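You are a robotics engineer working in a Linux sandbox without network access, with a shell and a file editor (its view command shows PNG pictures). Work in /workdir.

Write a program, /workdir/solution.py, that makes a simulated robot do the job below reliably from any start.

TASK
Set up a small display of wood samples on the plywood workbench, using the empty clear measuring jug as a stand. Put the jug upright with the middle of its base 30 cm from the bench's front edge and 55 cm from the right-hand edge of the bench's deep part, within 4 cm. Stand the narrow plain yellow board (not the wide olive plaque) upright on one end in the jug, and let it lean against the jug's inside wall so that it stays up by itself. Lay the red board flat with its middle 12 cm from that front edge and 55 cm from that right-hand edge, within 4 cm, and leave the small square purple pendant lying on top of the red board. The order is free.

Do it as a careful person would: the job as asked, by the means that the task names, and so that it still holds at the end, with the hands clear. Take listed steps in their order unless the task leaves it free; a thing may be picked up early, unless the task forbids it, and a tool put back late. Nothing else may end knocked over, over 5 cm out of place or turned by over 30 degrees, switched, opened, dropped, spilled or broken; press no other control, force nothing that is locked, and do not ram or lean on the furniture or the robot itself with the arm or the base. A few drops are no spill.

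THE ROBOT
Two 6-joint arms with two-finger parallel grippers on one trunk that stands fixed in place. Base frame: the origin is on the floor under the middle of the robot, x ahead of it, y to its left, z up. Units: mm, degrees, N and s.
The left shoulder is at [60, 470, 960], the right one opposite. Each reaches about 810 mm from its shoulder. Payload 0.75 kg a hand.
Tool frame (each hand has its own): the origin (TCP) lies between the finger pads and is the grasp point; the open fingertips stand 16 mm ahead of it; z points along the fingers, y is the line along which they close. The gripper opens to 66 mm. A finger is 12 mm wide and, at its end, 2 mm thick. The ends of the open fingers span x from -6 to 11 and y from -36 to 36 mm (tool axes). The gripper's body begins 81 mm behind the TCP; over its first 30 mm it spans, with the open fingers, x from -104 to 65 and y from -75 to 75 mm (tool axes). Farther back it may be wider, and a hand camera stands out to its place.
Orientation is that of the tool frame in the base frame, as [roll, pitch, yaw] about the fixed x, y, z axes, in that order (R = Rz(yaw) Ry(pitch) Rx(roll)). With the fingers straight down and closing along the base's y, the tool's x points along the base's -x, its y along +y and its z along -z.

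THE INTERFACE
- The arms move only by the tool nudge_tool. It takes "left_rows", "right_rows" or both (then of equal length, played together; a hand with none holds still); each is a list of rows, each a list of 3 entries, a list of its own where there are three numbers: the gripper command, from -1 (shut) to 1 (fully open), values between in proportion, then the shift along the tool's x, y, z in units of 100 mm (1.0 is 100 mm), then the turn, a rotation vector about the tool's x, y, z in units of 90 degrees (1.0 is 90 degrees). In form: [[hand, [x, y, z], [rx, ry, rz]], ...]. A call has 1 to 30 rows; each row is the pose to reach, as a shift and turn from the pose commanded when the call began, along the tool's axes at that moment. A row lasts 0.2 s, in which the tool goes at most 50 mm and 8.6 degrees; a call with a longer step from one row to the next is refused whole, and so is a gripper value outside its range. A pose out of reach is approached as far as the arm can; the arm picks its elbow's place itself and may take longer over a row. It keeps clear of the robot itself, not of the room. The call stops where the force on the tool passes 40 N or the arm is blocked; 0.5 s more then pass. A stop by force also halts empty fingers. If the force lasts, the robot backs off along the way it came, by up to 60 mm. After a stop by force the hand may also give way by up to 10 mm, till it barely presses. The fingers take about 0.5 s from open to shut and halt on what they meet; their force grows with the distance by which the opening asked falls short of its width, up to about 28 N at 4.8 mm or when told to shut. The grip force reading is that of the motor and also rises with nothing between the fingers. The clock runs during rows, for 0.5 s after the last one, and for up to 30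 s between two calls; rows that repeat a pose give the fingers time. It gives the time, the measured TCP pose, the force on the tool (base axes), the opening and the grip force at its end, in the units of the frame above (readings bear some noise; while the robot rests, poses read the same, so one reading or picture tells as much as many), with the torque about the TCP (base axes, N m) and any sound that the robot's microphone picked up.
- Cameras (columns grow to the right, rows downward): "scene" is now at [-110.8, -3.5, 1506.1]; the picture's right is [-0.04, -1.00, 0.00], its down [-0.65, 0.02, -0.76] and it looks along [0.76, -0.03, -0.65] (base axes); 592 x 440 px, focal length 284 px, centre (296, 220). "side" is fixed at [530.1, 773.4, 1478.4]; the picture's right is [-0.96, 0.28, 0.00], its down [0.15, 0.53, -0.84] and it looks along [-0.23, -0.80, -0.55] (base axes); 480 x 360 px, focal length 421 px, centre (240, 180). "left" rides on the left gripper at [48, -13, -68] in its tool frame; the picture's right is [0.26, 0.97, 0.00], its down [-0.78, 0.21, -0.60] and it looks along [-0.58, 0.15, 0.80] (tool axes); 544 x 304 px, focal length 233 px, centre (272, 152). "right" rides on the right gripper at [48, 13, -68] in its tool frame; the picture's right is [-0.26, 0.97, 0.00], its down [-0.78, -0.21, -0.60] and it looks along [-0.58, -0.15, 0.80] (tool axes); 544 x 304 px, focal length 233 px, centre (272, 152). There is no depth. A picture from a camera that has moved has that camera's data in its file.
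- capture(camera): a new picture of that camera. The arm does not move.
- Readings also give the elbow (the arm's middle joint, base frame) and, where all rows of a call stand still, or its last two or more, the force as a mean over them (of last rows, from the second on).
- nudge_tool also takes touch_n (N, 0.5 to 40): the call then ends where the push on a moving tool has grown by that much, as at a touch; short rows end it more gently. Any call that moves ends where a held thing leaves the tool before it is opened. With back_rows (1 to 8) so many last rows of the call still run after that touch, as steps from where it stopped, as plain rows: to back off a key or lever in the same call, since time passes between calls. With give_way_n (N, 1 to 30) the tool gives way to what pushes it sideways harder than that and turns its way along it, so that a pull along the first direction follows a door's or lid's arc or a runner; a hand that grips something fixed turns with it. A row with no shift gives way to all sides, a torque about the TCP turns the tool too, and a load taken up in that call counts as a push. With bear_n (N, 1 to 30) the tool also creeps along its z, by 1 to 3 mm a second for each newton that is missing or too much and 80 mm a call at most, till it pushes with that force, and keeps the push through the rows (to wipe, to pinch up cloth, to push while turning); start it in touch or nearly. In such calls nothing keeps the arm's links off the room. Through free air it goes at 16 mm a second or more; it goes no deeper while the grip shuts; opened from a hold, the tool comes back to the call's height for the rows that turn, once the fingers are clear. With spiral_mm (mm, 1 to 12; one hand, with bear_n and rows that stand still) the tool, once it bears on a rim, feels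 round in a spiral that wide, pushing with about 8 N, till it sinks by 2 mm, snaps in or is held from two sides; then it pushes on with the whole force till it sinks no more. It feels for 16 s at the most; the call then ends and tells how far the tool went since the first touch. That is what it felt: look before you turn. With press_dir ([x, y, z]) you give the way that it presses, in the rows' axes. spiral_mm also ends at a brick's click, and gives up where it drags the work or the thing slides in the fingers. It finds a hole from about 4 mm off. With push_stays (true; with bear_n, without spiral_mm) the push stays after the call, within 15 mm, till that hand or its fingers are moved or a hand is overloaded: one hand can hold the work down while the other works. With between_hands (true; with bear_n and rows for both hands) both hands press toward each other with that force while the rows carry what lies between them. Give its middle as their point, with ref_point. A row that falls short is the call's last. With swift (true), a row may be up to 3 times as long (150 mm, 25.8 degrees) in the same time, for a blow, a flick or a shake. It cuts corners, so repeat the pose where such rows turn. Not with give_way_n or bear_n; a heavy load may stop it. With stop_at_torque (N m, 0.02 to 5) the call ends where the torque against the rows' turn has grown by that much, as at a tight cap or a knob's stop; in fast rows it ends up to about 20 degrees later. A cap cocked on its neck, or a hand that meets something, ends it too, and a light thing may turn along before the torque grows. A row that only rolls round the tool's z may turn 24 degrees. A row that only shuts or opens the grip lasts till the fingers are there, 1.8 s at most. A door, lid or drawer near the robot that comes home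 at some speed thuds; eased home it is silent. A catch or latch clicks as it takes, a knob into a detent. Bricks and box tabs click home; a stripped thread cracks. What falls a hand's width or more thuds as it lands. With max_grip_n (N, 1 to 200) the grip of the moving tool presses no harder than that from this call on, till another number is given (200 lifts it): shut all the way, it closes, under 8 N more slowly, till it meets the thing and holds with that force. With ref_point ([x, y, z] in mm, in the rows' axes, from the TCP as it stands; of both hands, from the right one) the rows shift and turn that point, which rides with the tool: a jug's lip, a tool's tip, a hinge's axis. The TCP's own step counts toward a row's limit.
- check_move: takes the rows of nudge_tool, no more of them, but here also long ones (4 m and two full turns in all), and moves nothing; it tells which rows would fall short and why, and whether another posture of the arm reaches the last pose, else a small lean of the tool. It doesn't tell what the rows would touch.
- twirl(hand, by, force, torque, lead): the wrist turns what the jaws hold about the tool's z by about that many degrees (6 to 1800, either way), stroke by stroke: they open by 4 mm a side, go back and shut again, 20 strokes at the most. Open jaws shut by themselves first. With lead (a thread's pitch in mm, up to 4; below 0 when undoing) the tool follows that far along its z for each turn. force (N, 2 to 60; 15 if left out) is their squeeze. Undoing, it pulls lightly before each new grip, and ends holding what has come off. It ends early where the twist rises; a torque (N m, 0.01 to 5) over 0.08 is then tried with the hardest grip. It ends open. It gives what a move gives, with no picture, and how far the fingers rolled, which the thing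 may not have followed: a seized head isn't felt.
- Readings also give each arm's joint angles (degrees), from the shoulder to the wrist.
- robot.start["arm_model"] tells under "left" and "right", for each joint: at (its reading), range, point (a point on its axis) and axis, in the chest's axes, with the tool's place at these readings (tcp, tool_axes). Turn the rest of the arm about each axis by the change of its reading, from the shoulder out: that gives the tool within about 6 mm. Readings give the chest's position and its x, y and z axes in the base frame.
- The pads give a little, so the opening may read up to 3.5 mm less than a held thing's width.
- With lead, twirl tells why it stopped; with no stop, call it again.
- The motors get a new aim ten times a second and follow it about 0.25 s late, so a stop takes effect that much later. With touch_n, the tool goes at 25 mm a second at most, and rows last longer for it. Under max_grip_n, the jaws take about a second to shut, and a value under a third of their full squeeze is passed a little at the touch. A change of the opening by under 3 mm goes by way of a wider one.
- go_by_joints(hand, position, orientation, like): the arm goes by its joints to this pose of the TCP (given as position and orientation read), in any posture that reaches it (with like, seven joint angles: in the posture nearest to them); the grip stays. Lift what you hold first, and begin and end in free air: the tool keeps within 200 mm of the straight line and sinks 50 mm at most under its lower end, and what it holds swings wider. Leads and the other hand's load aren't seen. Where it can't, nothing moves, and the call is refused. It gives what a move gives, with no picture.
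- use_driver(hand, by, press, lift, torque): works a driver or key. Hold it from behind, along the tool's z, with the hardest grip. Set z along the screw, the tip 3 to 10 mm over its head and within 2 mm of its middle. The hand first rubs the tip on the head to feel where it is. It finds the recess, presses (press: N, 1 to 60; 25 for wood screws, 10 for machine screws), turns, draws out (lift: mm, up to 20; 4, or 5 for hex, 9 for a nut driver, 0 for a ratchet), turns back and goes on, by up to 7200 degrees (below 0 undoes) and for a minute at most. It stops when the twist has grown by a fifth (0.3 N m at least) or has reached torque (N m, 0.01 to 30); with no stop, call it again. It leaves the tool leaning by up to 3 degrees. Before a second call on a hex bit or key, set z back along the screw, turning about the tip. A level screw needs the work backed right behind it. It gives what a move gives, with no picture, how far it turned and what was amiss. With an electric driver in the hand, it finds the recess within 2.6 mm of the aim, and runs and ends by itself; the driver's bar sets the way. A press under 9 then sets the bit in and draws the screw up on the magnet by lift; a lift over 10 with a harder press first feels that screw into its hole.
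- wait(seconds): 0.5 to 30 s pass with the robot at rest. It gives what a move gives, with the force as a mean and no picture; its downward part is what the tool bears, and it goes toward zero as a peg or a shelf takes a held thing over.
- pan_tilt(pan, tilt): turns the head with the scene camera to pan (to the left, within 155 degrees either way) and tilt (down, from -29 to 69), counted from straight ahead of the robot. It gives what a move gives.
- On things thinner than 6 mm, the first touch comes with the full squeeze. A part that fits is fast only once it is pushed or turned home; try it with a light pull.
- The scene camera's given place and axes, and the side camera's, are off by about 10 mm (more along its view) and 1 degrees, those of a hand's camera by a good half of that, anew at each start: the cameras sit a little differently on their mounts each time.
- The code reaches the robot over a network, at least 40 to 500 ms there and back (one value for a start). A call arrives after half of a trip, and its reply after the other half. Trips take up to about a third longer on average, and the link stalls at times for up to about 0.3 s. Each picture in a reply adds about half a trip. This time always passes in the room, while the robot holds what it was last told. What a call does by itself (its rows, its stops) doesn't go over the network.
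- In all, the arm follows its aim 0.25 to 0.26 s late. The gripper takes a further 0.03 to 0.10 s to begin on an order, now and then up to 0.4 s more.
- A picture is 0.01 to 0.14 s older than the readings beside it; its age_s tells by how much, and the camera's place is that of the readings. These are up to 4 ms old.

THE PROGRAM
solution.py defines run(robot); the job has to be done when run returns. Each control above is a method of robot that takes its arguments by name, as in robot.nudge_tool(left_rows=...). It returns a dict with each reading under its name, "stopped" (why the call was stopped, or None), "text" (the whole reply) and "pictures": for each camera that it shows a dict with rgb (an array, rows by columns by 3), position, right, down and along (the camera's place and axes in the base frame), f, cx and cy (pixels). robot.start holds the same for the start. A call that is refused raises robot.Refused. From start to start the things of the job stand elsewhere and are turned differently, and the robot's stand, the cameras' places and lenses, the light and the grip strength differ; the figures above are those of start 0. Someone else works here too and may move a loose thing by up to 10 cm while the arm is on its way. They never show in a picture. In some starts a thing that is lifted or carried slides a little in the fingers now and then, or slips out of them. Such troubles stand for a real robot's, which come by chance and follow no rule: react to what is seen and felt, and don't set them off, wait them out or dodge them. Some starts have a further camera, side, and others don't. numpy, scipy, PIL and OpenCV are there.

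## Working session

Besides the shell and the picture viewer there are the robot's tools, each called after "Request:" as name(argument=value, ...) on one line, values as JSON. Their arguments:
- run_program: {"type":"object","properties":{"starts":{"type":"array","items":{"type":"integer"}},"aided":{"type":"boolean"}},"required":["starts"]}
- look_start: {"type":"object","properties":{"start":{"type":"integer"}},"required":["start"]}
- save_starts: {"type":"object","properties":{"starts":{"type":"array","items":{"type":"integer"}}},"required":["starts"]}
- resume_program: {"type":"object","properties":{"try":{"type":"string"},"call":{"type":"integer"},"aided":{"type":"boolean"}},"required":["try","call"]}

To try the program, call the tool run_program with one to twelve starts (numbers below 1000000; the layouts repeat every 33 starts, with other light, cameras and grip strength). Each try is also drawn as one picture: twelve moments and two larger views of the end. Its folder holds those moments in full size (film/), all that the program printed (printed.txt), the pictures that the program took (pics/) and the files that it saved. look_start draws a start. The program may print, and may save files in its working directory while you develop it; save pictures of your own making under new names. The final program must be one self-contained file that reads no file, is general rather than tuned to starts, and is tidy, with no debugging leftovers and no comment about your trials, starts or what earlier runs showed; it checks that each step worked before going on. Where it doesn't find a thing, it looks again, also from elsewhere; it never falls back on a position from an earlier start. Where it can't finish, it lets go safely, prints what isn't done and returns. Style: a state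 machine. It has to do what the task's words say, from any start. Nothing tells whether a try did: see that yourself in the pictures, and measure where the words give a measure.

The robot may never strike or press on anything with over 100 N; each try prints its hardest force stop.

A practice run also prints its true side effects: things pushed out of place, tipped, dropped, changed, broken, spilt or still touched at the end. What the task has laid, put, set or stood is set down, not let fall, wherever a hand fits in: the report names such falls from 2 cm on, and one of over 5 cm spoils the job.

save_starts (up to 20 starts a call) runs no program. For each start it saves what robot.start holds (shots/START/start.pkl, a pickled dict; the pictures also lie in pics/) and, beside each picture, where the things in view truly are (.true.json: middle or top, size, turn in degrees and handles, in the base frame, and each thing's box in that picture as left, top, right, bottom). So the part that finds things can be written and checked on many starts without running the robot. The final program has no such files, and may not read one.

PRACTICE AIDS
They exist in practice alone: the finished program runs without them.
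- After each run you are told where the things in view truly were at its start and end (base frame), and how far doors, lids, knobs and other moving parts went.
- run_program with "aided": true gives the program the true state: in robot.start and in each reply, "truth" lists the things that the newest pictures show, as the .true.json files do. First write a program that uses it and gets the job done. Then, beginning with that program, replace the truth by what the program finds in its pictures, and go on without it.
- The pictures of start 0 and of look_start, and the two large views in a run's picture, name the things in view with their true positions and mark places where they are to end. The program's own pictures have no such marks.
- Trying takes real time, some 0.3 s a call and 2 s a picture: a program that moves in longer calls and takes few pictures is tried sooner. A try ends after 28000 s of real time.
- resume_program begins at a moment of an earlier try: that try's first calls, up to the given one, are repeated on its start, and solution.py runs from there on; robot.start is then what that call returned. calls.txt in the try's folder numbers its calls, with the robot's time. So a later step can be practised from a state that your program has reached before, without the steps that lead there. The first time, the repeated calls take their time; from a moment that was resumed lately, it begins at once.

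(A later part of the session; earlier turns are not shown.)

```bash
cd /workdir; cat src/00_head.py src/10_geometry.py src/20_kinematics.py src/30_cameras.py
```

```text
"""Set up a display of wood samples on the workbench."""

import math
from collections import Counter, namedtuple
from contextlib import contextmanager
from functools import cached_property, lru_cache
from itertools import product

import cv2
import numpy as np
from scipy.ndimage import map_coordinates
from scipy.optimize import least_squares, minimize
from scipy.spatial.transform import Rotation

BENCH_HEIGHT = 900.0

# ---------------------------------------------------------------- geometry

UP = np.array([0.0, 0.0, 1.0])
FINGERS_DOWN = np.diag([-1.0, 1.0, -1.0])


def rot_x(degrees):
    c, s = math.cos(math.radians(degrees)), math.sin(math.radians(degrees))
    return np.array([[1, 0, 0], [0, c, -s], [0, s, c]])


def rot_y(degrees):
    c, s = math.cos(math.radians(degrees)), math.sin(math.radians(degrees))
    return np.array([[c, 0, s], [0, 1, 0], [-s, 0, c]])


def rot_z(degrees):
    c, s = math.cos(math.radians(degrees)), math.sin(math.radians(degrees))
    return np.array([[c, -s, 0], [s, c, 0], [0, 0, 1]])


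def from_rotvec(degrees):
    return cv2.Rodrigues(np.radians(np.asarray(degrees, float)))[0]


def to_rotvec(matrix):
    return Rotation.from_matrix(matrix).as_rotvec(degrees=True)


def unit(v):
    return v / np.maximum(np.linalg.norm(v, axis=-1, keepdims=True), 1e-9)


def heading(v):
    return math.degrees(math.atan2(v[1], v[0]))


def wrap(degrees, period=360.0):
    return (degrees + period / 2) % period - period / 2


def ramp(value, zero, one):
    return np.clip((value - zero) / (one - zero), 0, 1)


def blur(image, sigma):
    return cv2.GaussianBlur(image, (0, 0), sigma)


def sample(image, pixels):
    """Bilinear values of a one-channel image at (column, row) places."""
    return map_coordinates(image, [pixels[..., 1], pixels[..., 0]], order=1, mode="nearest")


class Pose:
    """A rigid placement: axes R and origin p."""

    def __init__(self, R=np.eye(3), p=(0, 0, 0)):
        self.R, self.p = np.array(R, float), np.array(p, float)

    def __matmul__(self, other):
        return Pose(self.R @ other.R, self.p + self.R @ other.p)

    def __call__(self, points):
        return np.asarray(points) @ self.R.T + self.p

    def inv(self):
        return Pose(self.R.T, -self.R.T @ self.p)

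    def shifted(self, by):
        return Pose(self.R, self.p + by)

    def raised(self, by):
        return Pose(self.R, self.p + UP * by)

    def nudged(self, change):
        """Shifted and turned along its own axes by (x, y, z, rx, ry, rz)."""
        return self @ Pose(from_rotvec(change[3:]), change[:3])

    def swung(self, pivot, change):
        """Carried along with a pivot that is nudged."""
        return pivot.nudged(change) @ pivot.inv() @ self

    def toward(self, other, share):
        return Pose(self.R @ from_rotvec(share * to_rotvec(self.R.T @ other.R)),
                    self.p + share * (other.p - self.p))

    def gap(self, other):
        """Distance and angle to another pose."""
        cosine = (np.trace(self.R.T @ other.R) - 1) / 2
        return np.linalg.norm(self.p - other.p), math.degrees(math.acos(min(1.0, max(-1.0, cosine))))


class Camera:
    """A pinhole camera; the pose's axes are the picture's right, its down and the line of sight."""

    def __init__(self, pose, f, centre):
        self.pose, self.f, self.centre = pose, f, centre

    def depth(self, points):
        return (points - self.pose.p) @ self.pose.R[:, 2]

    def project(self, points):
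        local = (points - self.pose.p) @ self.pose.R
        return self.centre + self.f * local[..., :2] / np.maximum(local[..., 2:], 1.0)

    def rays(self, pixels):
        slope = (pixels - self.centre) / self.f
        return np.concatenate([slope, np.ones_like(slope[..., :1])], -1) @ self.pose.R.T

    def on_level(self, pixels, z):
        """Where the pixels' rays meet the level plane at height z."""
        rays = self.rays(pixels)
        return self.pose.p + rays * (z - self.pose.p[2]) / np.minimum(rays[..., 2:], -1e-3)

# ---------------------------------------------------------------- arm kinematics

JOINTS = [0, 1, 3, 4, 5, 6]             # the six that move, of the seven that are read


class Linkage:
    """One arm's links, with the errors of its readings as calibrated."""

    spread = np.array([0.8, 0.8, 0.8, 2.5, 2.5, 2.5,            # joint offsets, degrees
                       1.0, 1.0, 1.0,                           # shoulder place, mm
                       0.3, 0.3, 0.3])                          # sag at shoulder, elbow, wrist, degrees

    def __init__(self, model, chest):
        point = np.array(model["point"], float)
        self.shoulder = point[1] + chest
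        self.sign = float(np.sign(model["axis"][0][2]))
        self.limits = np.array(model["range"], float)[JOINTS]
        self.upper = np.linalg.norm(point[3] - point[1])
        self.fore = np.linalg.norm(point[5] - point[3])
        self.hand = np.linalg.norm(np.array(model["tcp"]) - point[5])
        elbow = rot_z(-self.sign * model["at"][0]) @ (point[3] - point[1])
        self.crook = math.degrees(math.atan2(elbow[0], elbow[2])) - model["at"][1]
        self.errors = np.zeros(len(self.spread))

    def chain(self, q):
        """Elbow, wrist and tool pose that joint readings q stand for."""
        waist = rot_z(self.sign * q[0])
        elbow = self.shoulder + self.upper * (waist @ rot_y(q[1] + self.crook))[:, 2]
        forearm = waist @ rot_y(q[1] + q[2])
        wrist = elbow + self.fore * forearm[:, 2]
        R = forearm @ rot_z(self.sign * q[3]) @ rot_y(q[4]) @ rot_z(self.sign * q[5])
        return elbow, wrist, Pose(R, wrist + self.hand * R[:, 2])

    def read_pose(self, q):
        return self.chain(q)[2]

    def loads(self, q):
        """Gravity's torque on shoulder, elbow and wrist, as shares of that with the arm held level."""
        upper, fore = math.radians(q[1] + self.crook), math.radians(q[1] + q[2])
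        roll, bend = math.radians(q[3]), math.radians(q[4])
        hand = math.sin(fore) * math.cos(bend) + math.cos(fore) * math.cos(roll) * math.sin(bend)
        wrist = math.sin(fore) * math.cos(roll) * math.cos(bend) + math.cos(fore) * math.sin(bend)
        elbow = 0.84 * math.sin(fore) + 0.16 * hand
        return np.array([0.6 * math.sin(upper) + 0.4 * elbow, elbow, wrist])

    def bias(self, q):
        bias = self.errors[:6].copy()
        bias[[1, 2, 4]] += self.errors[9:12] * self.loads(q)
        return bias

    def true_pose(self, q):
        return self.read_pose(q + self.bias(q)).shifted(self.errors[6:9])

    def readings_for(self, pose, near=None):
        """Joint readings at which the tool truly has this pose, or None."""
        pose = pose.shifted(-self.errors[6:9])
        q = self.solve(pose, near)
        return None if q is None else q - self.bias(q - self.bias(q))

    def solve(self, pose, near=None):
        """Elbow-up joint angles for a pose; the wrist is bent down, or as in the posture near."""
        wrist = pose.p - self.hand * pose.R[:, 2] - self.shoulder
        out, span = math.hypot(wrist[0], wrist[1]), np.linalg.norm(wrist)
        if not 100 < span < self.upper + self.fore - 0.5:
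            return None
        bend = math.acos((span ** 2 - self.upper ** 2 - self.fore ** 2) / (2 * self.upper * self.fore))
        lift = math.acos((span ** 2 + self.upper ** 2 - self.fore ** 2) / (2 * self.upper * span))
        waist = heading(wrist)
        shoulder = math.degrees(math.atan2(out, wrist[2]) - lift) - self.crook
        elbow = math.degrees(bend) + self.crook
        W = (rot_z(waist) @ rot_y(shoulder + elbow)).T @ pose.R
        roll, pitch, spin = heading(W[:, 2]), math.degrees(math.acos(np.clip(W[2, 2], -1, 1))), heading([-W[2, 0], W[2, 1]])
        options = [np.array([self.sign * waist, shoulder, elbow, self.sign * wrap(roll + turn), way * pitch,
                             self.sign * wrap(spin + turn)]) for turn, way in ((0, 1), (180, -1))]
        return options[0] if near is None else min(options, key=lambda q: np.abs(q - near).sum())

    def bend(self, q):
        """Degrees that the elbow lacks of being straight."""
        return q[2] - self.crook

    def margin(self, q):
        """Degrees to the nearest joint limit; a nearly straight elbow counts as one."""
        if q is None:
            return -math.inf
        return min((q - self.limits[:, 0]).min(), (self.limits[:, 1] - q).min(), self.bend(q) - 12)

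# ---------------------------------------------------------------- cameras and pictures

# Outline of a finger as its hand's camera sees it (tool axes, fingers 66 mm apart): a point of the back's edge,
# the tip's outer corner and two inner ones, a point of the pad's edge.
FINGER_OUTLINE = np.array([[15.6, 47.55, -15], [9.1, 34.92, 16], [9.1, 32.68, 16], [-0.5, 32.68, 16], [-11.5, 35.66, -15]])
FULL_OPENING = 66.0


def stated_pose(picture):
    axes = np.array([picture["right"], picture["down"], picture["along"]], float).T
    return Pose(Rotation.from_matrix(axes).as_matrix(), picture["position"])


def find_edges(image, pixels, normals, reach):
    """Along each normal, the place of the image's steepest rise within reach, and that rise per pixel."""
    steps = np.arange(-reach - 1, reach + 1.01, 0.5)
    profile = sample(image, pixels[:, None] + steps[None, :, None] * normals[:, None])
    rise = profile[:, 2:] - profile[:, :-2]
    rows, peak = np.arange(len(pixels)), rise[:, 1:-1].argmax(1) + 1
    before, top, after = rise[rows, peak - 1], rise[rows, peak], rise[rows, peak + 1]
    fine = np.clip(0.5 * (before - after) / np.minimum(before - 2 * top + after, -1e-9), -1, 1)
    return pixels + normals * (steps[peak + 1] + 0.5 * fine)[:, None], top


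class Eye:
    """One camera of the robot, with the error of its mount as calibrated."""

    def __init__(self, picture, links=None, tool=None):
        self.f, self.centre = picture["f"], np.array([picture["cx"], picture["cy"]]) - 0.5
        self.links = links
        self.mount = tool.inv() @ stated_pose(picture) if links else None
        self.errors = np.zeros(6)
        self.spread = np.array([4, 4, 6, 0.5, 0.5, 0.5] if links else [8, 8, 14, 0.8, 0.8, 0.8], float)
        self.finger_edges = None
        self.wood = None                        # the bench's colour in this camera

    def in_tool(self):
        return Camera(self.mount.nudged(self.errors), self.f, self.centre)

    def finger_points(self):
        """Pixels along the outline of the open fingertips, and its outward normals."""
        camera, pixels, normals = self.in_tool(), [], []
        for side in (1, -1):
            corner = camera.project(FINGER_OUTLINE * [1, side, 1])
            for a, b, shares in ((0, 1, np.linspace(0.05, 0.95, 14)), (2, 3, np.linspace(0.15, 0.85, 6)),
                                 (3, 4, np.linspace(0.05, 0.95, 14))):
                along = corner[b] - corner[a]
                normal = unit(np.array([along[1], -along[0]]))
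                normal *= np.sign(normal @ (corner[a] - corner[[0, 1, 3, 4]].mean(0)))
                pixels.append(corner[a] + shares[:, None] * along)
                normals.append(np.tile(normal, (len(shares), 1)))
        return np.vstack(pixels), np.vstack(normals)

    def finger_mask(self, shape, opening):
        """The two wedges of a picture that the fingers may hide."""
        mask = np.zeros(shape, np.uint8)
        for side in (1, -1):
            corner = self.in_tool().project((FINGER_OUTLINE - [0, (FULL_OPENING - opening) / 2, 0]) * [1, side, 1])
            wedge = [corner[1] + 2000 * unit(corner[0] - corner[1]), *corner[1:4], corner[3] + 2000 * unit(corner[4] - corner[3])]
            cv2.fillPoly(mask, [np.round(wedge).astype(np.int32)], 1)
        return cv2.dilate(mask, np.ones((9, 9)))

    def finger_misfit(self):
        found, normals, good = self.finger_edges
        return ((self.finger_points()[0] - found) * normals).sum(1)[good]

    def fit_mount(self, images):
        """Find the mount's error from the dark, open fingers in pictures of the bright bench."""
        red = blur(np.median([image[..., 0] for image in images], axis=0).astype(np.float32), 0.7)
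        coarse = blur(np.minimum(red, 110), 2)
        shifts = np.mgrid[-44:45:2, -44:45:2].reshape(2, -1).T[:, None]
        tries = []
        for ahead in range(-15, 16, 5):
            self.errors = np.array([0, 0, ahead, 0, 0, 0.0])
            pixels, normals = self.finger_points()
            contrast = (sample(coarse, pixels + 4 * normals + shifts) - sample(coarse, pixels - 4 * normals + shifts)).mean(1)
            tries.append((contrast.max(), pixels + shifts[contrast.argmax()], normals))
        _, pixels, normals = max(tries, key=lambda entry: entry[0])
        self.finger_edges = pixels, normals, np.ones(len(pixels), bool)

        def misfit(errors):
            self.errors = errors
            return np.r_[self.finger_misfit(), 0.5 * errors / self.spread]

        for reach in (8, 4, 3, None):
            self.errors = least_squares(misfit, self.errors, loss="cauchy", f_scale=(reach or 3) / 6).x
            if reach:
                pixels, normals = self.finger_points()
                found, rise = find_edges(red, pixels, normals, reach)
                self.finger_edges = found, normals, rise > 6
        return (np.abs(self.finger_misfit()) < 0.8).sum() > 0.6 * len(pixels)


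class View:
    """A picture, with what is needed to tell where it was taken from."""

    def __init__(self, picture, eye, q=None, opening=FULL_OPENING, screens=()):
        self.rgb = np.asarray(picture["rgb"])[..., :3]
        self.eye, self.q, self.opening = eye, q, opening
        self.screens = screens                                  # convex bodies in front of the scene, as points
        self.stated = stated_pose(picture)
        self.size = np.array(self.rgb.shape[1::-1])
        self.smooth = blur(self.rgb.astype(np.float32), 0.7) + 2
        self.errors = np.zeros(6 if eye.links else 0)           # of this one reading of the joints
        self.spread = np.full(len(self.errors), 0.08)

    def camera(self):
        eye = self.eye
        pose = eye.links.true_pose(self.q + self.errors) @ eye.mount if eye.links else self.stated
        return Camera(pose.nudged(eye.errors), eye.f, eye.centre)

    def within(self, pixels, border=3):
        return ((pixels >= border) & (pixels < self.size - 1 - border)).all(-1)

    def silhouette(self, points):
        """1 where the convex body with these points shows in the picture."""
        mask = np.zeros(self.rgb.shape[:2], np.uint8)
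        pixels = np.round(16 * np.clip(self.camera().project(points), -9999, 9999)).astype(np.int32)
        return cv2.fillConvexPoly(mask, cv2.convexHull(pixels), 1, shift=4)

    @cached_property
    def clear(self):
        """1 where no part of the robot is in the way."""
        shape = self.rgb.shape[:2]
        masks = [self.eye.finger_mask(shape, self.opening) if self.eye.links else np.zeros(shape, np.uint8)]
        return 1 - np.max(masks + [self.silhouette(points) for points in self.screens], axis=0).astype(np.float32)

    @cached_property
    def tones(self):
        """How much redder and bluer, against its green, and how much brighter than the bench each pixel is (logs)."""
        r, g, b = np.moveaxis(np.log((self.smooth + 4) / (self.eye.wood + 4)), -1, 0)
        return r - g, b - g, g

    def shows(self, points):
        """Which of these points are in the picture and not behind a part of the robot."""
        camera = self.camera()
        pixels = camera.project(points)
        return self.within(pixels) & (camera.depth(points) > 20) & (sample(self.clear, pixels) > 0.99)

    def apart(self, a, b):
        """How far two points lie from each other across the line of sight."""
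        return np.linalg.norm(np.cross(a - b, unit(a - self.camera().pose.p)))

    def from_above(self, image, grid):
        """An image of this view laid onto a grid of points, and where it is known."""
        camera = self.camera()
        pixels = camera.project(grid).astype(np.float32)
        known = (cv2.remap(self.clear, pixels, None, cv2.INTER_LINEAR) > 0.99) & (camera.depth(grid) > 20)
        return cv2.remap(image, pixels, None, cv2.INTER_LINEAR), known.astype(np.float32)
```

```bash
cd /workdir; cat src/35_bench.py src/40_calibration.py src/50_slabs.py
```

```text
# ---------------------------------------------------------------- the bench

class Bench:
    """The bench top. Its frame lies at the front right corner of the deep part: x to the back, y to the left."""

    def __init__(self, corner, turn):
        self.corner, self.turn, self.z = np.array(corner, float), turn, BENCH_HEIGHT

    @property
    def frame(self):
        return Pose(rot_z(self.turn), [*self.corner, self.z])

    def spot(self, back, left):
        return self.frame([back, left, 0.0])

    def grid(self, cell, inset, depth, length):
        back, left = np.meshgrid(np.arange(inset, depth, cell), np.arange(inset, length, cell), indexing="ij")
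        return self.frame(np.dstack([back, left, np.zeros_like(back)]))

    def bears(self, points, inset=0.0):
        """Which points lie over the front of the bench top, where the things of the job are."""
        back, left, _ = np.moveaxis(self.frame.inv()(points), -1, 0)
        return (back > inset) & (back < 500 - inset) & (left > inset) & (left < 1250 - inset)

    def colour(self, views):
        """The median colour of the deep part in these pictures."""
        points = self.grid(10, inset=20, depth=360, length=900).reshape(-1, 3)
        pixels = [view.camera().project(points[view.shows(points)]).astype(int) for view in views]
        return np.median(np.vstack([view.smooth[at[:, 1], at[:, 0]] for view, at in zip(views, pixels)]), axis=0)

    @classmethod
    def find(cls, view, z):
        """The two square edges at which bright wood ends, or None."""
        camera, cell = view.camera(), 3.0
        red, _, blue = np.moveaxis(view.smooth, -1, 0)
        usual = np.median(red[(red > 90) & (red > 1.1 * blue)])
        wood = ramp(red / usual, 0.35, 0.65) * ramp(red / blue, 1.03, 1.11)
        xs, ys = np.arange(100, 900, cell), np.arange(-900, 600, cell)
        flat = np.stack(np.broadcast_arrays(xs[:, None], ys, z), -1)

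        def plan(turn):
            pixels = camera.project(flat @ rot_z(turn).T)
            return cv2.remap(wood, pixels.astype(np.float32), None, cv2.INTER_LINEAR)

        def edge(profile, places):
            """Where a long run of wood begins, and how clearly."""
            total = np.cumsum(profile)
            at = np.arange(4, len(profile) - 40)
            score = (total[at + 4] - 2 * total[at] + total[at - 4]) / 4 * (total[at + 40] - total[at]) / 40
            return score.max(), places[at[score.argmax()]] + cell / 2

        middle = np.abs(ys) < 330
        fronts = [(*edge(plan(turn)[:, middle].mean(1), xs), turn) for turn in np.arange(-20, 20.1, 0.5)]
        clear, front, turn = max(fronts)
        clear_too, right = edge(plan(turn)[(xs > front + 20) & (xs < front + 260)].mean(0), ys)
        if min(clear, clear_too) < 0.3:
            return None
        bench = cls((rot_z(turn) @ [front, right, 0])[:2], turn)
        bench.z = z
        return bench

# ---------------------------------------------------------------- calibration on the bench's grain

class Calibration:
    """Finds the errors of joints and camera mounts at which all pictures agree about the bench top's grain."""

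    CELL = 1.5                          # mm a pixel in the plan views
    HEIGHT_SPREAD = 1.5

    def __init__(self, views, bench):
        self.views, self.bench = views, bench
        self.eyes = list({id(view.eye): view.eye for view in views}.values())
        self.arms = [eye.links for eye in self.eyes if eye.links]
        self.grid = bench.grid(self.CELL, inset=15, depth=640, length=1100)
        self.grain = [self.bare_wood(view) for view in views]

    @staticmethod
    def bare_wood(view):
        """The picture's log brightness and the mask of plain, not overexposed bench top."""
        r, g, b = np.moveaxis(blur(view.smooth, 1.0), -1, 0)
        warm, pale, lit = np.log(r / g), np.log(g / b), (r > 70) & (g < 250)
        wood = lit & (r > 100) & (r > b)
        lit &= (np.abs(warm - np.median(warm[wood])) < 0.13) & (np.abs(pale - np.median(pale[wood])) < 0.2)
        lit = cv2.morphologyEx(lit.astype(np.uint8), cv2.MORPH_CLOSE, np.ones((7, 7)))
        return np.log(view.rgb.mean(2, dtype=np.float32) + 3), cv2.erode(lit, np.ones((7, 7)), borderValue=0)

    def plan_view(self, index, sigma):
        """The grain seen from above at one scale, its mask, and the mm that a pixel covers."""
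        camera, (grey, mask) = self.views[index].camera(), self.grain[index]
        pixels = camera.project(self.grid).astype(np.float32)
        coarseness = ((self.grid - camera.pose.p) ** 2).sum(-1) / (camera.pose.p[2] - self.bench.z) / camera.f
        grey = cv2.remap(grey, pixels, None, cv2.INTER_LINEAR)
        mask = cv2.remap(mask, pixels, None, cv2.INTER_NEAREST) * (coarseness < 3.2 * sigma) * (camera.depth(self.grid) > 20)
        mask = mask.astype(np.float32)
        fine, wide = (blur(grey * mask, s) / (blur(mask, s) + 1e-4) for s in (sigma, 3.5 * sigma))
        return (fine - wide) * mask, mask, coarseness

    def match(self, sigma, half, reach, with_head):
        """Patches found in two pictures: both pictures' numbers and pixels, and each match's weight matrix."""
        used = [i for i, view in enumerate(self.views) if with_head or view.eye.links]
        plans = {i: self.plan_view(i, sigma) for i in used}
        cover = {i: cv2.blur(plans[i][1], (2 * half + 1,) * 2) for i in used}
        cameras = {i: self.views[i].camera() for i in used}
        padded = {i: np.pad(plans[i][0], reach) for i in used}
        origin, axes = self.grid[0, 0], np.array([self.grid[1, 0], self.grid[0, 1]]) - self.grid[0, 0]
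        matches = []
        for row in range(half, self.grid.shape[0] - half, int(1.3 * half)):
            for column in range(half, self.grid.shape[1] - half, int(1.3 * half)):
                whole = [i for i in used if cover[i][row, column] > 0.92]
                if not whole:
                    continue
                first = min(whole, key=lambda i: plans[i][2][row, column])
                patch = plans[first][0][row - half:row + half + 1, column - half:column + half + 1]
                for other in used:
                    if other == first or cover[other][row, column] < 0.75:
                        continue
                    area = padded[other][row - half:row + half + 2 * reach + 1, column - half:column + half + 2 * reach + 1]
                    found = self.peak(cv2.matchTemplate(area, patch, cv2.TM_CCOEFF_NORMED))
                    if found:
                        there = origin + (np.array([row, column]) + found[0] - reach) @ axes
                        matches.append((first, other, cameras[first].project(self.grid[row, column]),
                                        cameras[other].project(there), found[1] @ axes[:, :2] / self.CELL ** 2))
        return [np.array(column) for column in zip(*matches)]

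    @staticmethod
    def peak(scores):
        """A clear peak's place and how sharply it is fixed along its two main directions."""
        i, j = np.unravel_index(scores.argmax(), scores.shape)
        top = scores[i, j]
        if top < 0.6 or not (0 < i < len(scores) - 1 and 0 < j < len(scores) - 1):
            return None
        near = scores[i - 1:i + 2, j - 1:j + 2]
        slope = np.array([near[2, 1] - near[0, 1], near[1, 2] - near[1, 0]]) / 2
        mixed = (near[0, 2] + near[2, 0] - near[0, 0] - near[2, 2]) / 4
        curve = np.array([[2 * top - near[0, 1] - near[2, 1], mixed], [mixed, 2 * top - near[1, 0] - near[1, 2]]])
        values, vectors = np.linalg.eigh(curve)
        if values[0] < 1e-3:
            return None
        sharpness = np.minimum(np.sqrt(4 * values / (1.05 - top)), 3.0)
        return np.array([i, j]) + np.clip(np.linalg.solve(curve, slope), -1, 1), sharpness[:, None] * vectors.T

    def disagreement(self, matches):
        """Each match's weighted gap on the bench, and its slopes by each camera's shift and turn and by the height."""
        gap, by_height = np.zeros((2, len(matches[0]), 3))
        by_pose = np.zeros((len(gap), 3, len(self.views), 6))
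        for index, view in enumerate(self.views):
            camera = view.camera()
            for numbers, pixels, sign in ((matches[0], matches[2], 1), (matches[1], matches[3], -1)):
                mine = numbers == index
                ray = camera.on_level(pixels[mine], self.bench.z) - camera.pose.p
                slant = ray / ray[:, 2:]
                by_shift = np.eye(3) - slant[:, :, None] * UP
                by_turn = np.radians(np.cross(ray[:, None], by_shift))
                gap[mine] += sign * (camera.pose.p + ray)
                by_height[mine] += sign * slant
                by_pose[mine, :, index] = sign * np.concatenate([by_shift, by_turn], -1)
        weight = matches[4]
        return (np.einsum("nij,nj->ni", weight, gap[:, :2]),
                (weight @ by_pose[:, :2].reshape(len(gap), 2, -1)).reshape(2 * len(gap), -1),
                np.einsum("nij,nj->ni", weight, by_height[:, :2]).ravel())

    def adjust(self, matches, tolerances):
        """Reweighted Gauss-Newton steps on all errors, one for each tolerance."""
        parts = self.arms + self.eyes + self.views
        spread = np.concatenate([part.spread for part in parts] + [[self.HEIGHT_SPREAD]])
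        ends = np.cumsum([len(part.errors) for part in parts])

        def assume(x):
            for part, errors in zip(parts, np.split(x, ends)):
                part.errors = errors
            self.bench.z = BENCH_HEIGHT + x[-1]
            return ([view.camera().pose for view in self.views],
                    np.concatenate([np.clip(eye.finger_misfit(), -2, 2) / 0.7 for eye in self.eyes if eye.links]))

        def small_move(before, after):
            turn = after.R @ before.R.T
            return np.r_[after.p - before.p, np.degrees([turn[2, 1], turn[0, 2], turn[1, 0]])]

        x = np.concatenate([part.errors for part in parts] + [[self.bench.z - BENCH_HEIGHT]])
        poses, fingers = assume(x)
        trials = [assume(x + 0.01 * step) for step in np.eye(len(x))]
        pose_slope = np.array([np.concatenate(list(map(small_move, poses, trial[0]))) for trial in trials]).T / 0.01
        finger_slope = np.array([trial[1] - fingers for trial in trials]).T / 0.01
        for tolerance in tolerances:
            fingers = assume(x)[1]
            gap, by_pose, by_height = self.disagreement(matches)
            slope = by_pose @ pose_slope
            slope[:, -1] = by_height
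            weighted = slope.T * np.repeat(1 / (1 + (gap ** 2).sum(1) / tolerance ** 2), 2)
            x = x - np.linalg.solve(weighted @ slope + finger_slope.T @ finger_slope + np.diag(spread ** -2.0),
                                    weighted @ gap.ravel() + finger_slope.T @ fingers + x / spread ** 2)
        assume(x)

    def run(self):
        """Calibrate, coarsely first; tell whether each hand's pictures now agree with the others."""
        rough = self.match(1.6, 20, 32, with_head=False)
        if not rough:
            return False
        self.adjust(rough, (20, 14, 10, 7, 5, 4, 3, 2, 2, 2))
        for reach, tolerances in ((50, (30, 20, 12, 8, 5, 3, 2, 2)), (10, (3, 2, 2))):
            coarse = self.match(2.4, 26, reach, with_head=True)
            if not coarse:
                return False
            self.adjust(coarse, tolerances)
        in_head = np.array([not view.eye.links for view in self.views])
        of_head = in_head[coarse[0]] | in_head[coarse[1]]
        fine = self.match(1.0, 16, 6, with_head=False)
        if not fine:
            return False
        matches = [np.concatenate([a, b[of_head]]) for a, b in zip(fine, coarse)]
        self.adjust(matches, (3, 2, 1, 1, 1))
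        good = np.linalg.norm(self.disagreement(matches)[0], axis=1) < 1.0
        counts = [(good & ((matches[0] == i) | (matches[1] == i))).sum() for i in range(len(self.views))]
        return all(sum(n >= 15 for n, view in zip(counts, self.views) if view.eye is eye) >= 4
                   for eye in self.eyes if eye.links)

# ---------------------------------------------------------------- the boards and the pendant

LYING = np.array([15, 15, 0.01, 0.01, 0.01, 10])        # how freely a fit may shift (mm) and turn (degrees) a thing
LOOSE = np.array([10, 10, 10, 10, 10, 10])
GRIPPED = np.array([8, 1, 4, 1.5, 8, 4])
ROLLS = (0, 9, -9)
PAD = np.array([3.0, 0.0, 5.0])                         # the middle of what the fingers grip, in the tool's axes

Grasp = namedtuple("Grasp", "hold opening widths cost")  # hold: the tool in the thing's frame; widths: of a good grip


def yellow_tint(redder, bluer, _):
    return ramp(redder + bluer, 0, -0.26) * ramp(bluer, 0, -0.08)


def red_tint(redder, bluer, _):
    return ramp(redder, 0.04, 0.34) * ramp(redder + bluer, -0.12, -0.02)


def purple_tint(redder, bluer, brighter):
    return (ramp(redder + bluer, 0.01, 0.15) * ramp(redder, -0.05, 0.01) * ramp(redder, 0.36, 0.24)
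            * ramp(bluer, -0.06, 0) * ramp(brighter, 0.25, 0.05))


class Slab:
    """A flat convex piece of wood, known by its outline and tint. Its frame lies at its middle, x along it."""

    def __init__(self, name, outline, thickness, tint):
        self.name, self.thickness, self.tint = name, thickness, tint
        self.outline = np.array(outline, float)
        self.size = np.ptp(self.outline, axis=0)
        self.corners = np.array([[*corner, z] for corner in self.outline for z in (-thickness / 2, thickness / 2)])
        edges = np.roll(self.outline, -1, axis=0) - self.outline
        self.normals = np.vstack([unit(np.c_[edges[:, 1], -edges[:, 0], np.zeros(len(edges))]), UP, -UP])
        self.offsets = (self.corners @ self.normals.T).max(0)
        self.skin = np.vstack([np.linspace(a, b, 2 + int(np.linalg.norm(b - a) / 6))
                               for a, b in zip(self.corners, np.roll(self.corners, -2, axis=0))])
        self.rests = [np.eye(3), rot_x(180)]                    # the ways it can lie: on a face, or on a long edge
        self.rests += [rot_x(90) @ rot_z(-90 - heading(normal)) for normal, edge in zip(self.normals, edges)
                       if np.linalg.norm(edge) > 90]
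        self.pose = None

    def distance(self, points):
        return (self.pose.inv()(points) @ self.normals.T - self.offsets).max(-1)

    def resting(self, R, place):
        """Its pose with these axes, its middle over the place and its lowest corner at the place's height."""
        return Pose(R, place).raised(-(self.corners @ R[2]).min())

    def edge_points(self, pose, camera):
        """Points along its outline as the camera sees it (own axes), their pixels, and the outward normals."""
        corners = camera.project(pose(self.corners))
        hull = cv2.convexHull(corners.astype(np.float32), returnPoints=False).ravel()
        points, normals = [], []
        for a, b in zip(hull, np.roll(hull, -1)):
            along = corners[b] - corners[a]
            count = int(min(np.linalg.norm(along) / 2, np.linalg.norm(self.corners[b] - self.corners[a]) / 2.5))
            points += list(np.linspace(self.corners[a], self.corners[b], count + 2)[1:-1])
            normals += [unit(np.array([along[1], -along[0]]))] * count
        points = np.reshape(points, (-1, 3))
        return points, camera.project(pose(points)), np.reshape(normals, (-1, 2))

    def fit(self, views, start, freedom, pivot=None, slack=10.0):
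        """The pose near start at which its outline lies best on the tinted patch in each view."""
        pivot = pivot or Pose(p=start.p)
        seen = [(view, view.camera(), self.tint(*view.tones)) for view in views]
        change = np.zeros(6)
        for reach in (slack, slack, slack / 2, 3.0, 2.0):
            pose, marks = start.swung(pivot, change * freedom), []
            for view, camera, tint in seen:
                scale = camera.f / np.linalg.norm(pose.p - camera.pose.p)               # pixels a mm
                points, pixels, normals = self.edge_points(pose, camera)
                found, rise = find_edges(-tint, pixels, normals, max(2, round(reach * scale)))
                good = (rise > 0.1) & view.within(found) & view.shows(pose(points)) & (sample(view.clear, found) > 0.99)
                marks.append((camera, points[good], found[good], normals[good], max(0.7, reach * scale / 4)))

            def misfit(trial):
                moved = start.swung(pivot, trial * freedom)
                gaps = np.concatenate([((camera.project(moved(points)) - found) * normals).sum(1) / tolerance
                                       for camera, points, found, normals, tolerance in marks])
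                return np.r_[np.sign(gaps) * np.sqrt(np.log1p(gaps ** 2)), trial]

            change = least_squares(misfit, change, max_nfev=8).x
        return start.swung(pivot, change * freedom)

    def likeness(self, views, pose):
        """The mean overlap (0 to 1) of its silhouette with the tinted patch there."""
        shares = []
        for view in views:
            camera, inside = view.camera(), view.silhouette(pose(self.corners))
            margin = 1 + round(12 * camera.f / np.linalg.norm(pose.p - camera.pose.p))
            near = (cv2.blur(inside.astype(np.float32), (2 * margin + 1,) * 2) > 1e-4) * view.clear
            tint = ramp(self.tint(*view.tones), 0.25, 0.55)
            shares.append((near * inside * tint).sum() / ((near * np.maximum(inside, tint)).sum() + 5))
        return float(np.mean(shares))

    def find(self, views, bench, level=0.0, near=None):
        """Its likeliest pose in the first view, lying at this level (within 150 mm of near), and the likeness."""
        view, cell = views[0], 3.0
        grid = bench.grid(cell, inset=-110, depth=620, length=1300) + UP * (level + self.thickness / 2)
        tint, known = view.from_above(ramp(self.tint(*view.tones), 0.25, 0.55), grid)
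        evidence = (tint - 0.4) * known
        half = int(self.size[0] / 2 / cell) + 8
        offsets = cell * np.mgrid[-half:half + 1, -half:half + 1].transpose(1, 2, 0)
        allowed = bench.bears(grid) & (True if near is None else np.linalg.norm((grid - near)[..., :2], axis=-1) < 150)
        tries = []
        for turn in range(0, 180, 6):
            beyond = (np.abs(offsets @ rot_z(turn)[:2, :2]) - self.size / 2).max(-1)
            body, border = beyond < 0, (beyond > 8) & (beyond < 20)
            score = (cv2.filter2D(evidence, -1, (body / body.sum()).astype(np.float32))
                     - cv2.filter2D(tint * known, -1, (border / border.sum()).astype(np.float32)))
            best = np.unravel_index(np.where(allowed, score, -1).argmax(), score.shape)
            tries.append((score[best], turn + bench.turn, grid[best] - UP * self.thickness / 2))
        _, turn, place = max(tries, key=lambda entry: entry[0])
        poses = [self.fit([view], self.resting(rot_z(turn + about) @ rest, place), LYING)
                 for rest in self.rests for about in (0, 180)]
        return max(((pose, self.likeness([view], pose)) for pose in poses), key=lambda entry: entry[1])

    def span(self, station, across):
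        """Where the two opposite sides lie along one of its axes, at a station along its length, and their mean slope."""
        if across == 2:
            return -self.thickness / 2, self.thickness / 2, 0.0
        sides = []
        for sign in (-1, 1):
            facing = sign * self.normals[:, 1] > 0.5
            normals, offsets = self.normals[facing], self.offsets[facing]
            places = (offsets - normals[:, 0] * station) / normals[:, 1]
            nearest = np.argmin(sign * places)
            sides.append((places[nearest], wrap(heading(normals[nearest]) - 90, 180)))
        return sides[0][0], sides[1][0], (sides[0][1] + sides[1][1]) / 2

    def grasps(self, stations=(0, -18, 15, -35, 38, -60), rolls=(0,)):
        """Grips across the thing as it lies, the fingertips just clear of what it lies on; if it stands, from both faces.
        The fingers lean along the thing and, for more reach, roll a little about its length."""
        found, square = [], self.size[0] < 50
        tops = (UP, -UP) if abs(self.pose.R[2, 0]) > 0.7 else (self.pose.R[2],)
        stations, spins = ((0,), (0, 180, 90, 270)) if square else (stations, (0, 180))
        for top, station, spin, lean, roll in product(tops, stations, spins, (0, 12, -12, 22, -22, 30, -30, 38, -38), rolls):
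            floor, height, flat = (self.corners @ top).min(), np.ptp(self.corners @ top), abs(top[2]) > 0.7
            low, high, slope = self.span(station, 1 if flat else 2)
            along = rot_z(slope)[:, 0]
            along = unit(along - top * (along @ top))
            middle = np.array([station, (low + high) / 2 if flat else 0.0, 0.0])
            upright = Pose(np.c_[along, np.cross(top, along), top], middle + top * (floor - middle @ top))
            tool = Pose(rot_z(spin) @ rot_x(roll) @ FINGERS_DOWN @ rot_y(lean)) @ Pose(p=-PAD)
            opening = min(FULL_OPENING, high - low + 18)
            tips = tool(list(product((-2, 10), (-opening / 2, opening / 2), (16,))))[:, 2].min()
            hold = upright @ tool.raised(max(2.0, height - 22) - tips)
            cost = (lean / 20) ** 2 + ((station - stations[0]) / 25) ** 2 + (roll / 5) ** 2
            if abs(roll) < 0.5 * height:
                found.append(Grasp(hold, opening, (high - low - 7, high - low + 6), cost))
        return found


def make_slabs():
    return (Slab("yellow board", [(-80, -28), (81, -28), (76, 8.5), (30, 28.5), (-70.3, 23)], 19, yellow_tint),
            Slab("red board", [(-90, -30), (81, -30), (89.5, 10.5), (28.7, 28.3), (-71.3, 17.8)], 16, red_tint),
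            Slab("pendant", [(-18, -18), (18, -18), (18, 18), (-18, 18)], 8, purple_tint))
```

```bash
cd /workdir; cat src/55_jug.py src/60_arm.py
```

```text
# ---------------------------------------------------------------- the jug

def around(radius, azimuths, heights):
    """Points at these azimuths (degrees) and heights about the z axis."""
    radius, azimuths, heights = np.broadcast_arrays(radius, np.radians(azimuths), heights)
    return np.stack([radius * np.cos(azimuths), radius * np.sin(azimuths), heights], -1).reshape(-1, 3)


class Jug:
    """The clear jug. Its frame lies at the middle of its base, x toward the handle."""

    name = "jug"
    HEIGHT, FLOOR, FOOT = 125.0, 3.5, 31.5
    size = (148.0, 100.0)
    SLANT = 5.3                                                 # of the wall, degrees

    def __init__(self):
        ring, levels = np.arange(0, 360, 5.0), np.arange(5, 121, 8.0)[:, None]
        rim = around(self.radius(124) + self.spout(ring, 124), ring, 124.0)
        handle = np.array([[x, y, z] for y in (-7, 0, 7) for x, z in
                           [(54, 117), (60, 117), (66, 116), (72, 113), (76, 107)] + [(79, z) for z in range(100, 25, -7)]], float)
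        wall = around(self.radius(levels) + self.spout(ring, levels), ring, levels)
        marks = np.vstack([around(self.radius(heights), azimuths, heights) for azimuths, heights in (
            (np.arange(81, 101, 3.0), np.array([[27.5], [45], [61], [77.5], [93], [108]])),
            (np.arange(-91, -77, 3.0), np.array([[38.0], [56], [74], [91]])))])
        self.parts = [(around(self.FOOT, ring, 0.0), "dark line", 1.0), (rim, "grey line", 2.0), (wall, "grey patch", 4.0),
                      (handle, "grey patch", 1.0), (marks, "red line", 1.0)]
        self.skin = np.vstack([around(self.radius(0), ring[::3], 0.0), wall[::5], rim[::2], handle + [5, 0, 0]])
        self.pose = None

    @staticmethod
    def radius(height):
        """Of the middle of the wall."""
        return 37.8 + 0.093 * height

    @staticmethod
    def spout(azimuth, height):
        return 10 * ramp(np.abs(wrap(azimuth)), 140, 180) ** 1.8 * ramp(height, 95, 125)

    def distance(self, points):
        x, y, z = np.moveaxis(self.pose.inv()(points), -1, 0)
        out = np.hypot(x, y) - self.radius(z) - self.spout(np.degrees(np.arctan2(y, x)), z)
        wall = np.maximum(np.abs(out) - 1.2, z - self.HEIGHT)
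        handle = np.maximum.reduce([np.abs(x - 69) - 20, np.abs(y) - 11, np.abs(z - 72) - 51])
        return np.minimum.reduce([wall, np.maximum(out, z - self.FLOOR), handle])

    @staticmethod
    def traces(view, place):
        """Images of what a clear jug near this place leaves in a view; all that is not wood behind it is left out."""
        camera = view.camera()
        scale = camera.f / np.linalg.norm(place + 60 * UP - camera.pose.p)
        redder, bluer, brighter = view.tones
        grey = bluer - redder
        plain = view.clear * (np.abs(redder + bluer) < 0.16) * (grey > -0.25) * (grey < 0.42) * (brighter > -1.0)
        plain = cv2.erode(cv2.morphologyEx(plain, cv2.MORPH_CLOSE, np.ones((5, 5))), np.ones((5, 5)), borderValue=0)

        def standing_out(image, size, least, most):
            sigma = max(least, size * scale)
            return np.clip(image - blur(image * plain, sigma) / (blur(plain, sigma) + 1e-3), -most, most) * plain

        return {"dark line": standing_out(grey - 0.5 * brighter, 4, 1.5, 0.15), "grey line": standing_out(grey, 3, 1.5, 0.05),
                "grey patch": standing_out(grey, 10, 3, 0.07), "red line": standing_out(redder, 4, 1.5, 0.08)}

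    def judge(self, views, place):
        """A function that tells how well the views bear out a pose near this place."""
        seen = [(view.camera(), self.traces(view, place)) for view in views]
        return lambda pose: sum(weight * sample(traces[kind], camera.project(pose(points))).mean()
                                for camera, traces in seen for points, kind, weight in self.parts)

    def foot_rings(self, view, bench, near):
        """The likeliest places of the dark ring under its base."""
        cell, pad = 2.5, 20
        grid = bench.grid(cell, inset=0, depth=450, length=1250)
        redder, bluer, brighter = view.tones
        image, known = (np.pad(plan, pad) for plan in view.from_above(bluer - redder - 0.5 * brighter, grid))
        total, count = np.zeros((2, *grid.shape[:2]))
        for way in around(1.0, np.arange(0, 360, 7.5), 0.0):
            windows = [tuple(slice(k, k + n) for k, n in zip(np.round(radius * way[:2] / cell).astype(int) + pad, total.shape))
                       for radius in (23, self.FOOT, 44)]
            inner, ring, outer = (image[window] for window in windows)
            seen = known[windows[0]] * known[windows[1]] * known[windows[2]]
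            total += seen * (np.clip(ring - inner, -0.1, 0.1) + np.clip(ring - outer, -0.1, 0.15)) * (inner < 0.55)
            count += seen
        score = total / (count + 10) * (1 if near is None else np.linalg.norm((grid - near)[..., :2], axis=-1) < 150)
        peaks = np.argwhere((score == cv2.dilate(score, np.ones((9, 9)))) & (score > 0.02))
        places = [grid[tuple(peak)] for peak in sorted(peaks, key=lambda peak: -score[tuple(peak)])[:12]]
        return [place for place in places if self.is_clear(view, place)]

    @staticmethod
    def is_clear(view, place):
        """Whether the wood shows through a ring at this place, as it does not through a grey coaster."""
        redder, bluer, _ = view.tones
        rings = [place + around(np.array(radii)[:, None], np.arange(0, 360, 10), 0.0) for radii in ((5, 12, 20), (60, 70))]
        inside, outside = (np.median(sample(bluer - redder, view.camera().project(ring))) for ring in rings)
        return inside - outside < 0.18

    def fit(self, views, start, freedom, pivot=None):
        """The pose near start that the views bear out best."""
        evidence, pivot = self.judge(views, start.p), pivot or Pose(p=start.p)
        best = minimize(lambda change: 0.002 * change @ change - evidence(start.swung(pivot, change * freedom)),
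                        np.zeros(6), method="Nelder-Mead",
                        options={"initial_simplex": np.vstack([np.zeros(6), 0.25 * np.eye(6)]), "xatol": 0.01, "maxfev": 600})
        return start.swung(pivot, best.x * freedom)

    def likeness(self, views, pose):
        """The evidence for this pose, scaled like a slab's: about 1 for a jug in plain sight."""
        return float(np.mean([self.judge([view], pose.p)(pose) / (0.16 if view.eye.links else 0.085) for view in views]))

    def find(self, views, bench, level=0.0, near=None):
        """Its likeliest pose standing on the bench (within 150 mm of near), and the likeness in the first view."""
        tries = []
        for place in self.foot_rings(views[0], bench, near):
            evidence = self.judge(views, place)
            tries += [(evidence(pose), pose) for pose in (Pose(rot_z(turn), place).raised(level) for turn in range(0, 360, 8))]
        if not tries:
            return None, 0.0
        pose = self.fit(views, max(tries, key=lambda entry: entry[0])[1], LYING)
        return pose, self.likeness(views[:1], pose)

    def grasps(self, rolls=None):
        """Grips on the handle, and pinches of the rim clear of handle and spout; the hand leans with its camera on top."""
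        found = [Grasp(Pose(rot_y(lean) @ FINGERS_DOWN, [77, 0, height]) @ Pose(p=-PAD), 50.0, (12.0, 26.0), cost)
                 for lean, height, cost in ((15, 95, 1.0), (30, 98, 1.0), (42, 102, 1.3), (54, 102, 2.0))]
        azimuths = [side * turn for turn in range(35, 140, 15) for side in (1, -1)]
        for azimuth, spin, lean in product(azimuths, (90, -90), (0, 12, 24, 34, 42, 50)):
            height = np.interp(lean, (24, 50), (112, 116))
            wall = Pose(rot_z(azimuth)) @ Pose(rot_y(self.SLANT), [self.radius(height), 0, height])
            hold = wall @ Pose(rot_z(spin) @ FINGERS_DOWN @ rot_y(lean)) @ Pose(p=-PAD)
            found.append(Grasp(hold, 44.0, (0.3, 14.0), (lean / 24) ** 2 + ((abs(azimuth) - 80) / 70) ** 2))
        return found

# ---------------------------------------------------------------- moving an arm

HOME = np.array([0.0, -19, 91, 0, 108, 0])
BRISK, GENTLE, SLOW = (30.0, 6.0), (16.0, 3.5), (7.0, 2.0)      # mm and degrees a row
STRETCHED = 33.0                                                # the elbow's bend, degrees


@lru_cache(maxsize=None)
def hand_points(opening):
    """Points on the fingers and on the gripper's body with its camera (tool axes)."""
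    depth = np.array([16, 8, 0, -8, -16, -25, -35, -47, -60, -72])
    left, right, back = (np.interp(-depth, [-16, 15, 60, 81], values) for values in
                         ([-3, -12, -27, -30], [10, 16, 25, 30], [3, 15, 33, 36]))
    fingers = [[x, side * (opening / 2 + y), z] for z, a, b, c in zip(depth, left, right, back) for side in (1, -1)
               for x in np.linspace(a, b, 3) for y in np.linspace(0, c, 2 + int(c / 9))]
    body = np.array(list(product(np.linspace(-104, 65, 15), np.linspace(-75, 75, 13), (-81, -96, -111))))
    body = body[(body[:, 2] == -81) | (np.abs(body[:, 1]) == 75) | (np.abs(body[:, 0] + 19.5) > 84)]
    camera = list(product((40, 52, 65), np.linspace(-36, 36, 7), (-60, -72)))
    wrist = around(50.0, np.arange(0, 360, 30), np.arange(-130, -231, -25.0)[:, None])
    return np.array(fingers), np.vstack([body, camera, wrist])


class Setback(Exception):
    """A step did not work; the state machine frees the hands, looks again and decides anew."""


class Arm:
    """Leads one soft arm along paths of joint readings, making up for the friction in its joints."""

    def __init__(self, name, rig):
        self.name, self.rig = name, rig
        start = rig.robot.start
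        self.links = Linkage(start["arm_model"][name], np.round(start["chest position"], -1))
        read = Pose(Rotation.from_euler("xyz", start[name + "_orientation"], degrees=True).as_matrix(),
                    start[name + "_position"])
        self.eye = Eye(start["pictures"][name], self.links, read)
        self.aim = self.q                       # the joint angles last commanded
        self.grip = 1.0
        self.load = self.hold = None            # the thing in the hand, and the tool's pose in its frame

    @property
    def q(self):
        return np.array(self.rig.readings[self.name + "_joint angles"], float)[JOINTS]

    @property
    def opening(self):
        return self.rig.readings[self.name + "_width"]

    @property
    def pose(self):
        return self.links.true_pose(self.q)

    @property
    def load_pose(self):
        return self.pose @ self.hold.inv()

    def parts(self):
        """Point clouds that enclose the arm's links, its hand and its load."""
        elbow, wrist, _ = self.links.chain(self.q)
        ball = unit(np.array(list(product((-1, 0, 1), repeat=3)), float))
        fingers, body = (self.pose(points) for points in hand_points(round(self.opening)))
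        small = [fingers, body] + ([self.load_pose(self.load.skin)] if self.load else [])
        return ([np.vstack([a + 44 * ball, b + 44 * ball]) for a, b in ((self.links.shoulder, elbow), (elbow, wrist))]
                + [(points[:, None] + 5 * ball[::2]).reshape(-1, 3) for points in small])

    def friction(self, q):
        """Middle and half width of the band in which each joint comes to rest about its command."""
        out = np.linalg.norm((self.links.chain(q)[1] - self.links.shoulder)[:2]) / 500
        rising = np.array([-0.2, 0.45 * out, -0.25, -0.3, -0.3, -0.45])
        falling = np.array([0.2, 0.4 + 2.4 * out, 0.9, 0.3, 0.3, 0.3])
        return (rising + falling) / 2, (falling - rising) / 2

    def divide(self, path, pace):
        """The path cut into steps no longer than the pace."""
        steps = []
        for a, b in zip(path, path[1:]):
            poses = [self.links.read_pose(a + share * (b - a)) for share in np.linspace(0, 1, 5)]
            longest = max((np.array(p.gap(n)) / pace).max() for p, n in zip(poses, poses[1:]))
            count = max(1, math.ceil(4 * longest))
            steps += [a + (b - a) * k / count for k in range(1, count + 1)]
        return steps

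    def send(self, aims):
        """Command these joint angles, a row each."""
        while aims:
            part, aims = aims[:30], aims[30:]
            base = self.links.read_pose(self.aim).inv()
            moves = [base @ self.links.read_pose(q) for q in part]
            rows = [[self.grip, (move.p / 100).tolist(), (to_rotvec(move.R) / 90).tolist()] for move in moves]
            stopped = self.rig.call("nudge_tool", **{self.name + "_rows": rows})["stopped"]
            if stopped:
                self.aim = self.q
                self.go_by_joints(self.q - self.friction(self.q)[0])
                raise Setback(f"the {self.name} arm {stopped}")
            self.aim = part[-1]

    def in_turns(self, steps):
        """With the elbow nearly straight, its friction and the shoulder's add up to what reads as a push;
        there the two joints move in turn, first the one that raises the hand, while the other one is eased."""
        result = []
        for a, b in zip([self.q] + steps, steps):
            if min(self.links.bend(a), self.links.bend(b)) > STRETCHED or (b - a)[1] * (b - a)[2] >= 0:
                result.append(b)
                continue
            first, second = (1, 2) if b[1] < a[1] else (2, 1)
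            stairs = np.linspace(a, b, 1 + math.ceil(abs(b[1] - a[1]) / 0.9 + 1e-6))
            for foot, top in zip(stairs, stairs[1:]):
                corner = (foot + top) / 2
                corner[[first, second]] = top[first] - 0.13, foot[second] - 0.13
                corner[4] += (foot + top)[1:3].sum() / 2 - corner[1:3].sum()
                result += [corner, corner, top, top]
        return result

    def follow(self, path, pace, trust=0.6):
        """Go through these joint readings; up to trust degrees of the present lag are put down to the load."""
        before, aims = self.q, [self.aim]
        middle, half = self.friction(before)
        way = np.clip((middle - before + self.aim) / half, -1, 1)
        lag = np.clip(before - self.aim - middle + way * half, -trust, trust)
        for q in self.in_turns(self.divide([before] + list(path), pace)):
            way, before = np.clip(way + (q - before) / 0.1, -1, 1), q
            middle, half = self.friction(q)
            aims.append(q - middle + way * half - lag)
        self.send(self.divide(aims, (45.0, 8.0)))

    def sink(self, by):
        """Aim so much lower, and tell how far the tool went down."""
        before = self.pose
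        lower = self.links.readings_for(before.raised(-by), self.q)
        if lower is None:
            raise Setback("the way down is out of reach")
        self.send([self.aim + lower - self.q])
        return before.p[2] - self.pose.p[2]

    def settle(self, q, within):
        """Repeat the approach till the arm is at these readings."""
        for _ in range(4):
            distance, angle = self.links.read_pose(self.q).gap(self.links.read_pose(q))
            if distance < within and angle < 0.6 * within:
                break
            self.follow([q], SLOW, trust=2.5)

    def set_opening(self, opening):
        self.grip, before = 2 * opening / FULL_OPENING - 1, self.grip
        if self.grip != before:
            self.send([self.aim])

    def go_by_joints(self, aim):
        """Straight to these joint angles, which also makes the commanded pose known again."""
        pose = self.links.read_pose(aim)
        self.rig.call("go_by_joints", hand=self.name, position=pose.p.tolist(),
                      orientation=Rotation.from_matrix(pose.R).as_euler("xyz", degrees=True).tolist(),
                      like=np.insert(aim, 2, 0).tolist())
        self.aim = aim

    def look(self):
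        self.rig.call("wait", seconds=0.5)
        return View(self.rig.picture(self.name), self.eye, self.q, self.opening)


class Rig:
    """The robot: its latest readings, two arms and the head."""

    def __init__(self, robot):
        self.robot, self.readings = robot, robot.start
        self.arms = [Arm("left", self), Arm("right", self)]
        self.eye = Eye(robot.start["pictures"]["scene"])

    def call(self, control, **arguments):
        try:
            self.readings = getattr(self.robot, control)(**arguments)
        except self.robot.Refused as refusal:
            raise Setback(f"{control} was refused: {refusal}") from refusal
        return self.readings

    def picture(self, camera):
        return self.robot.capture(camera=camera)["pictures"][camera]

    def turn_head(self, pan, tilt):
        self.call("pan_tilt", pan=float(pan), tilt=float(tilt))
        self.call("wait", seconds=0.5)

    def look(self):
        return View(self.picture("scene"), self.eye, screens=[part for arm in self.arms for part in arm.parts()])
```

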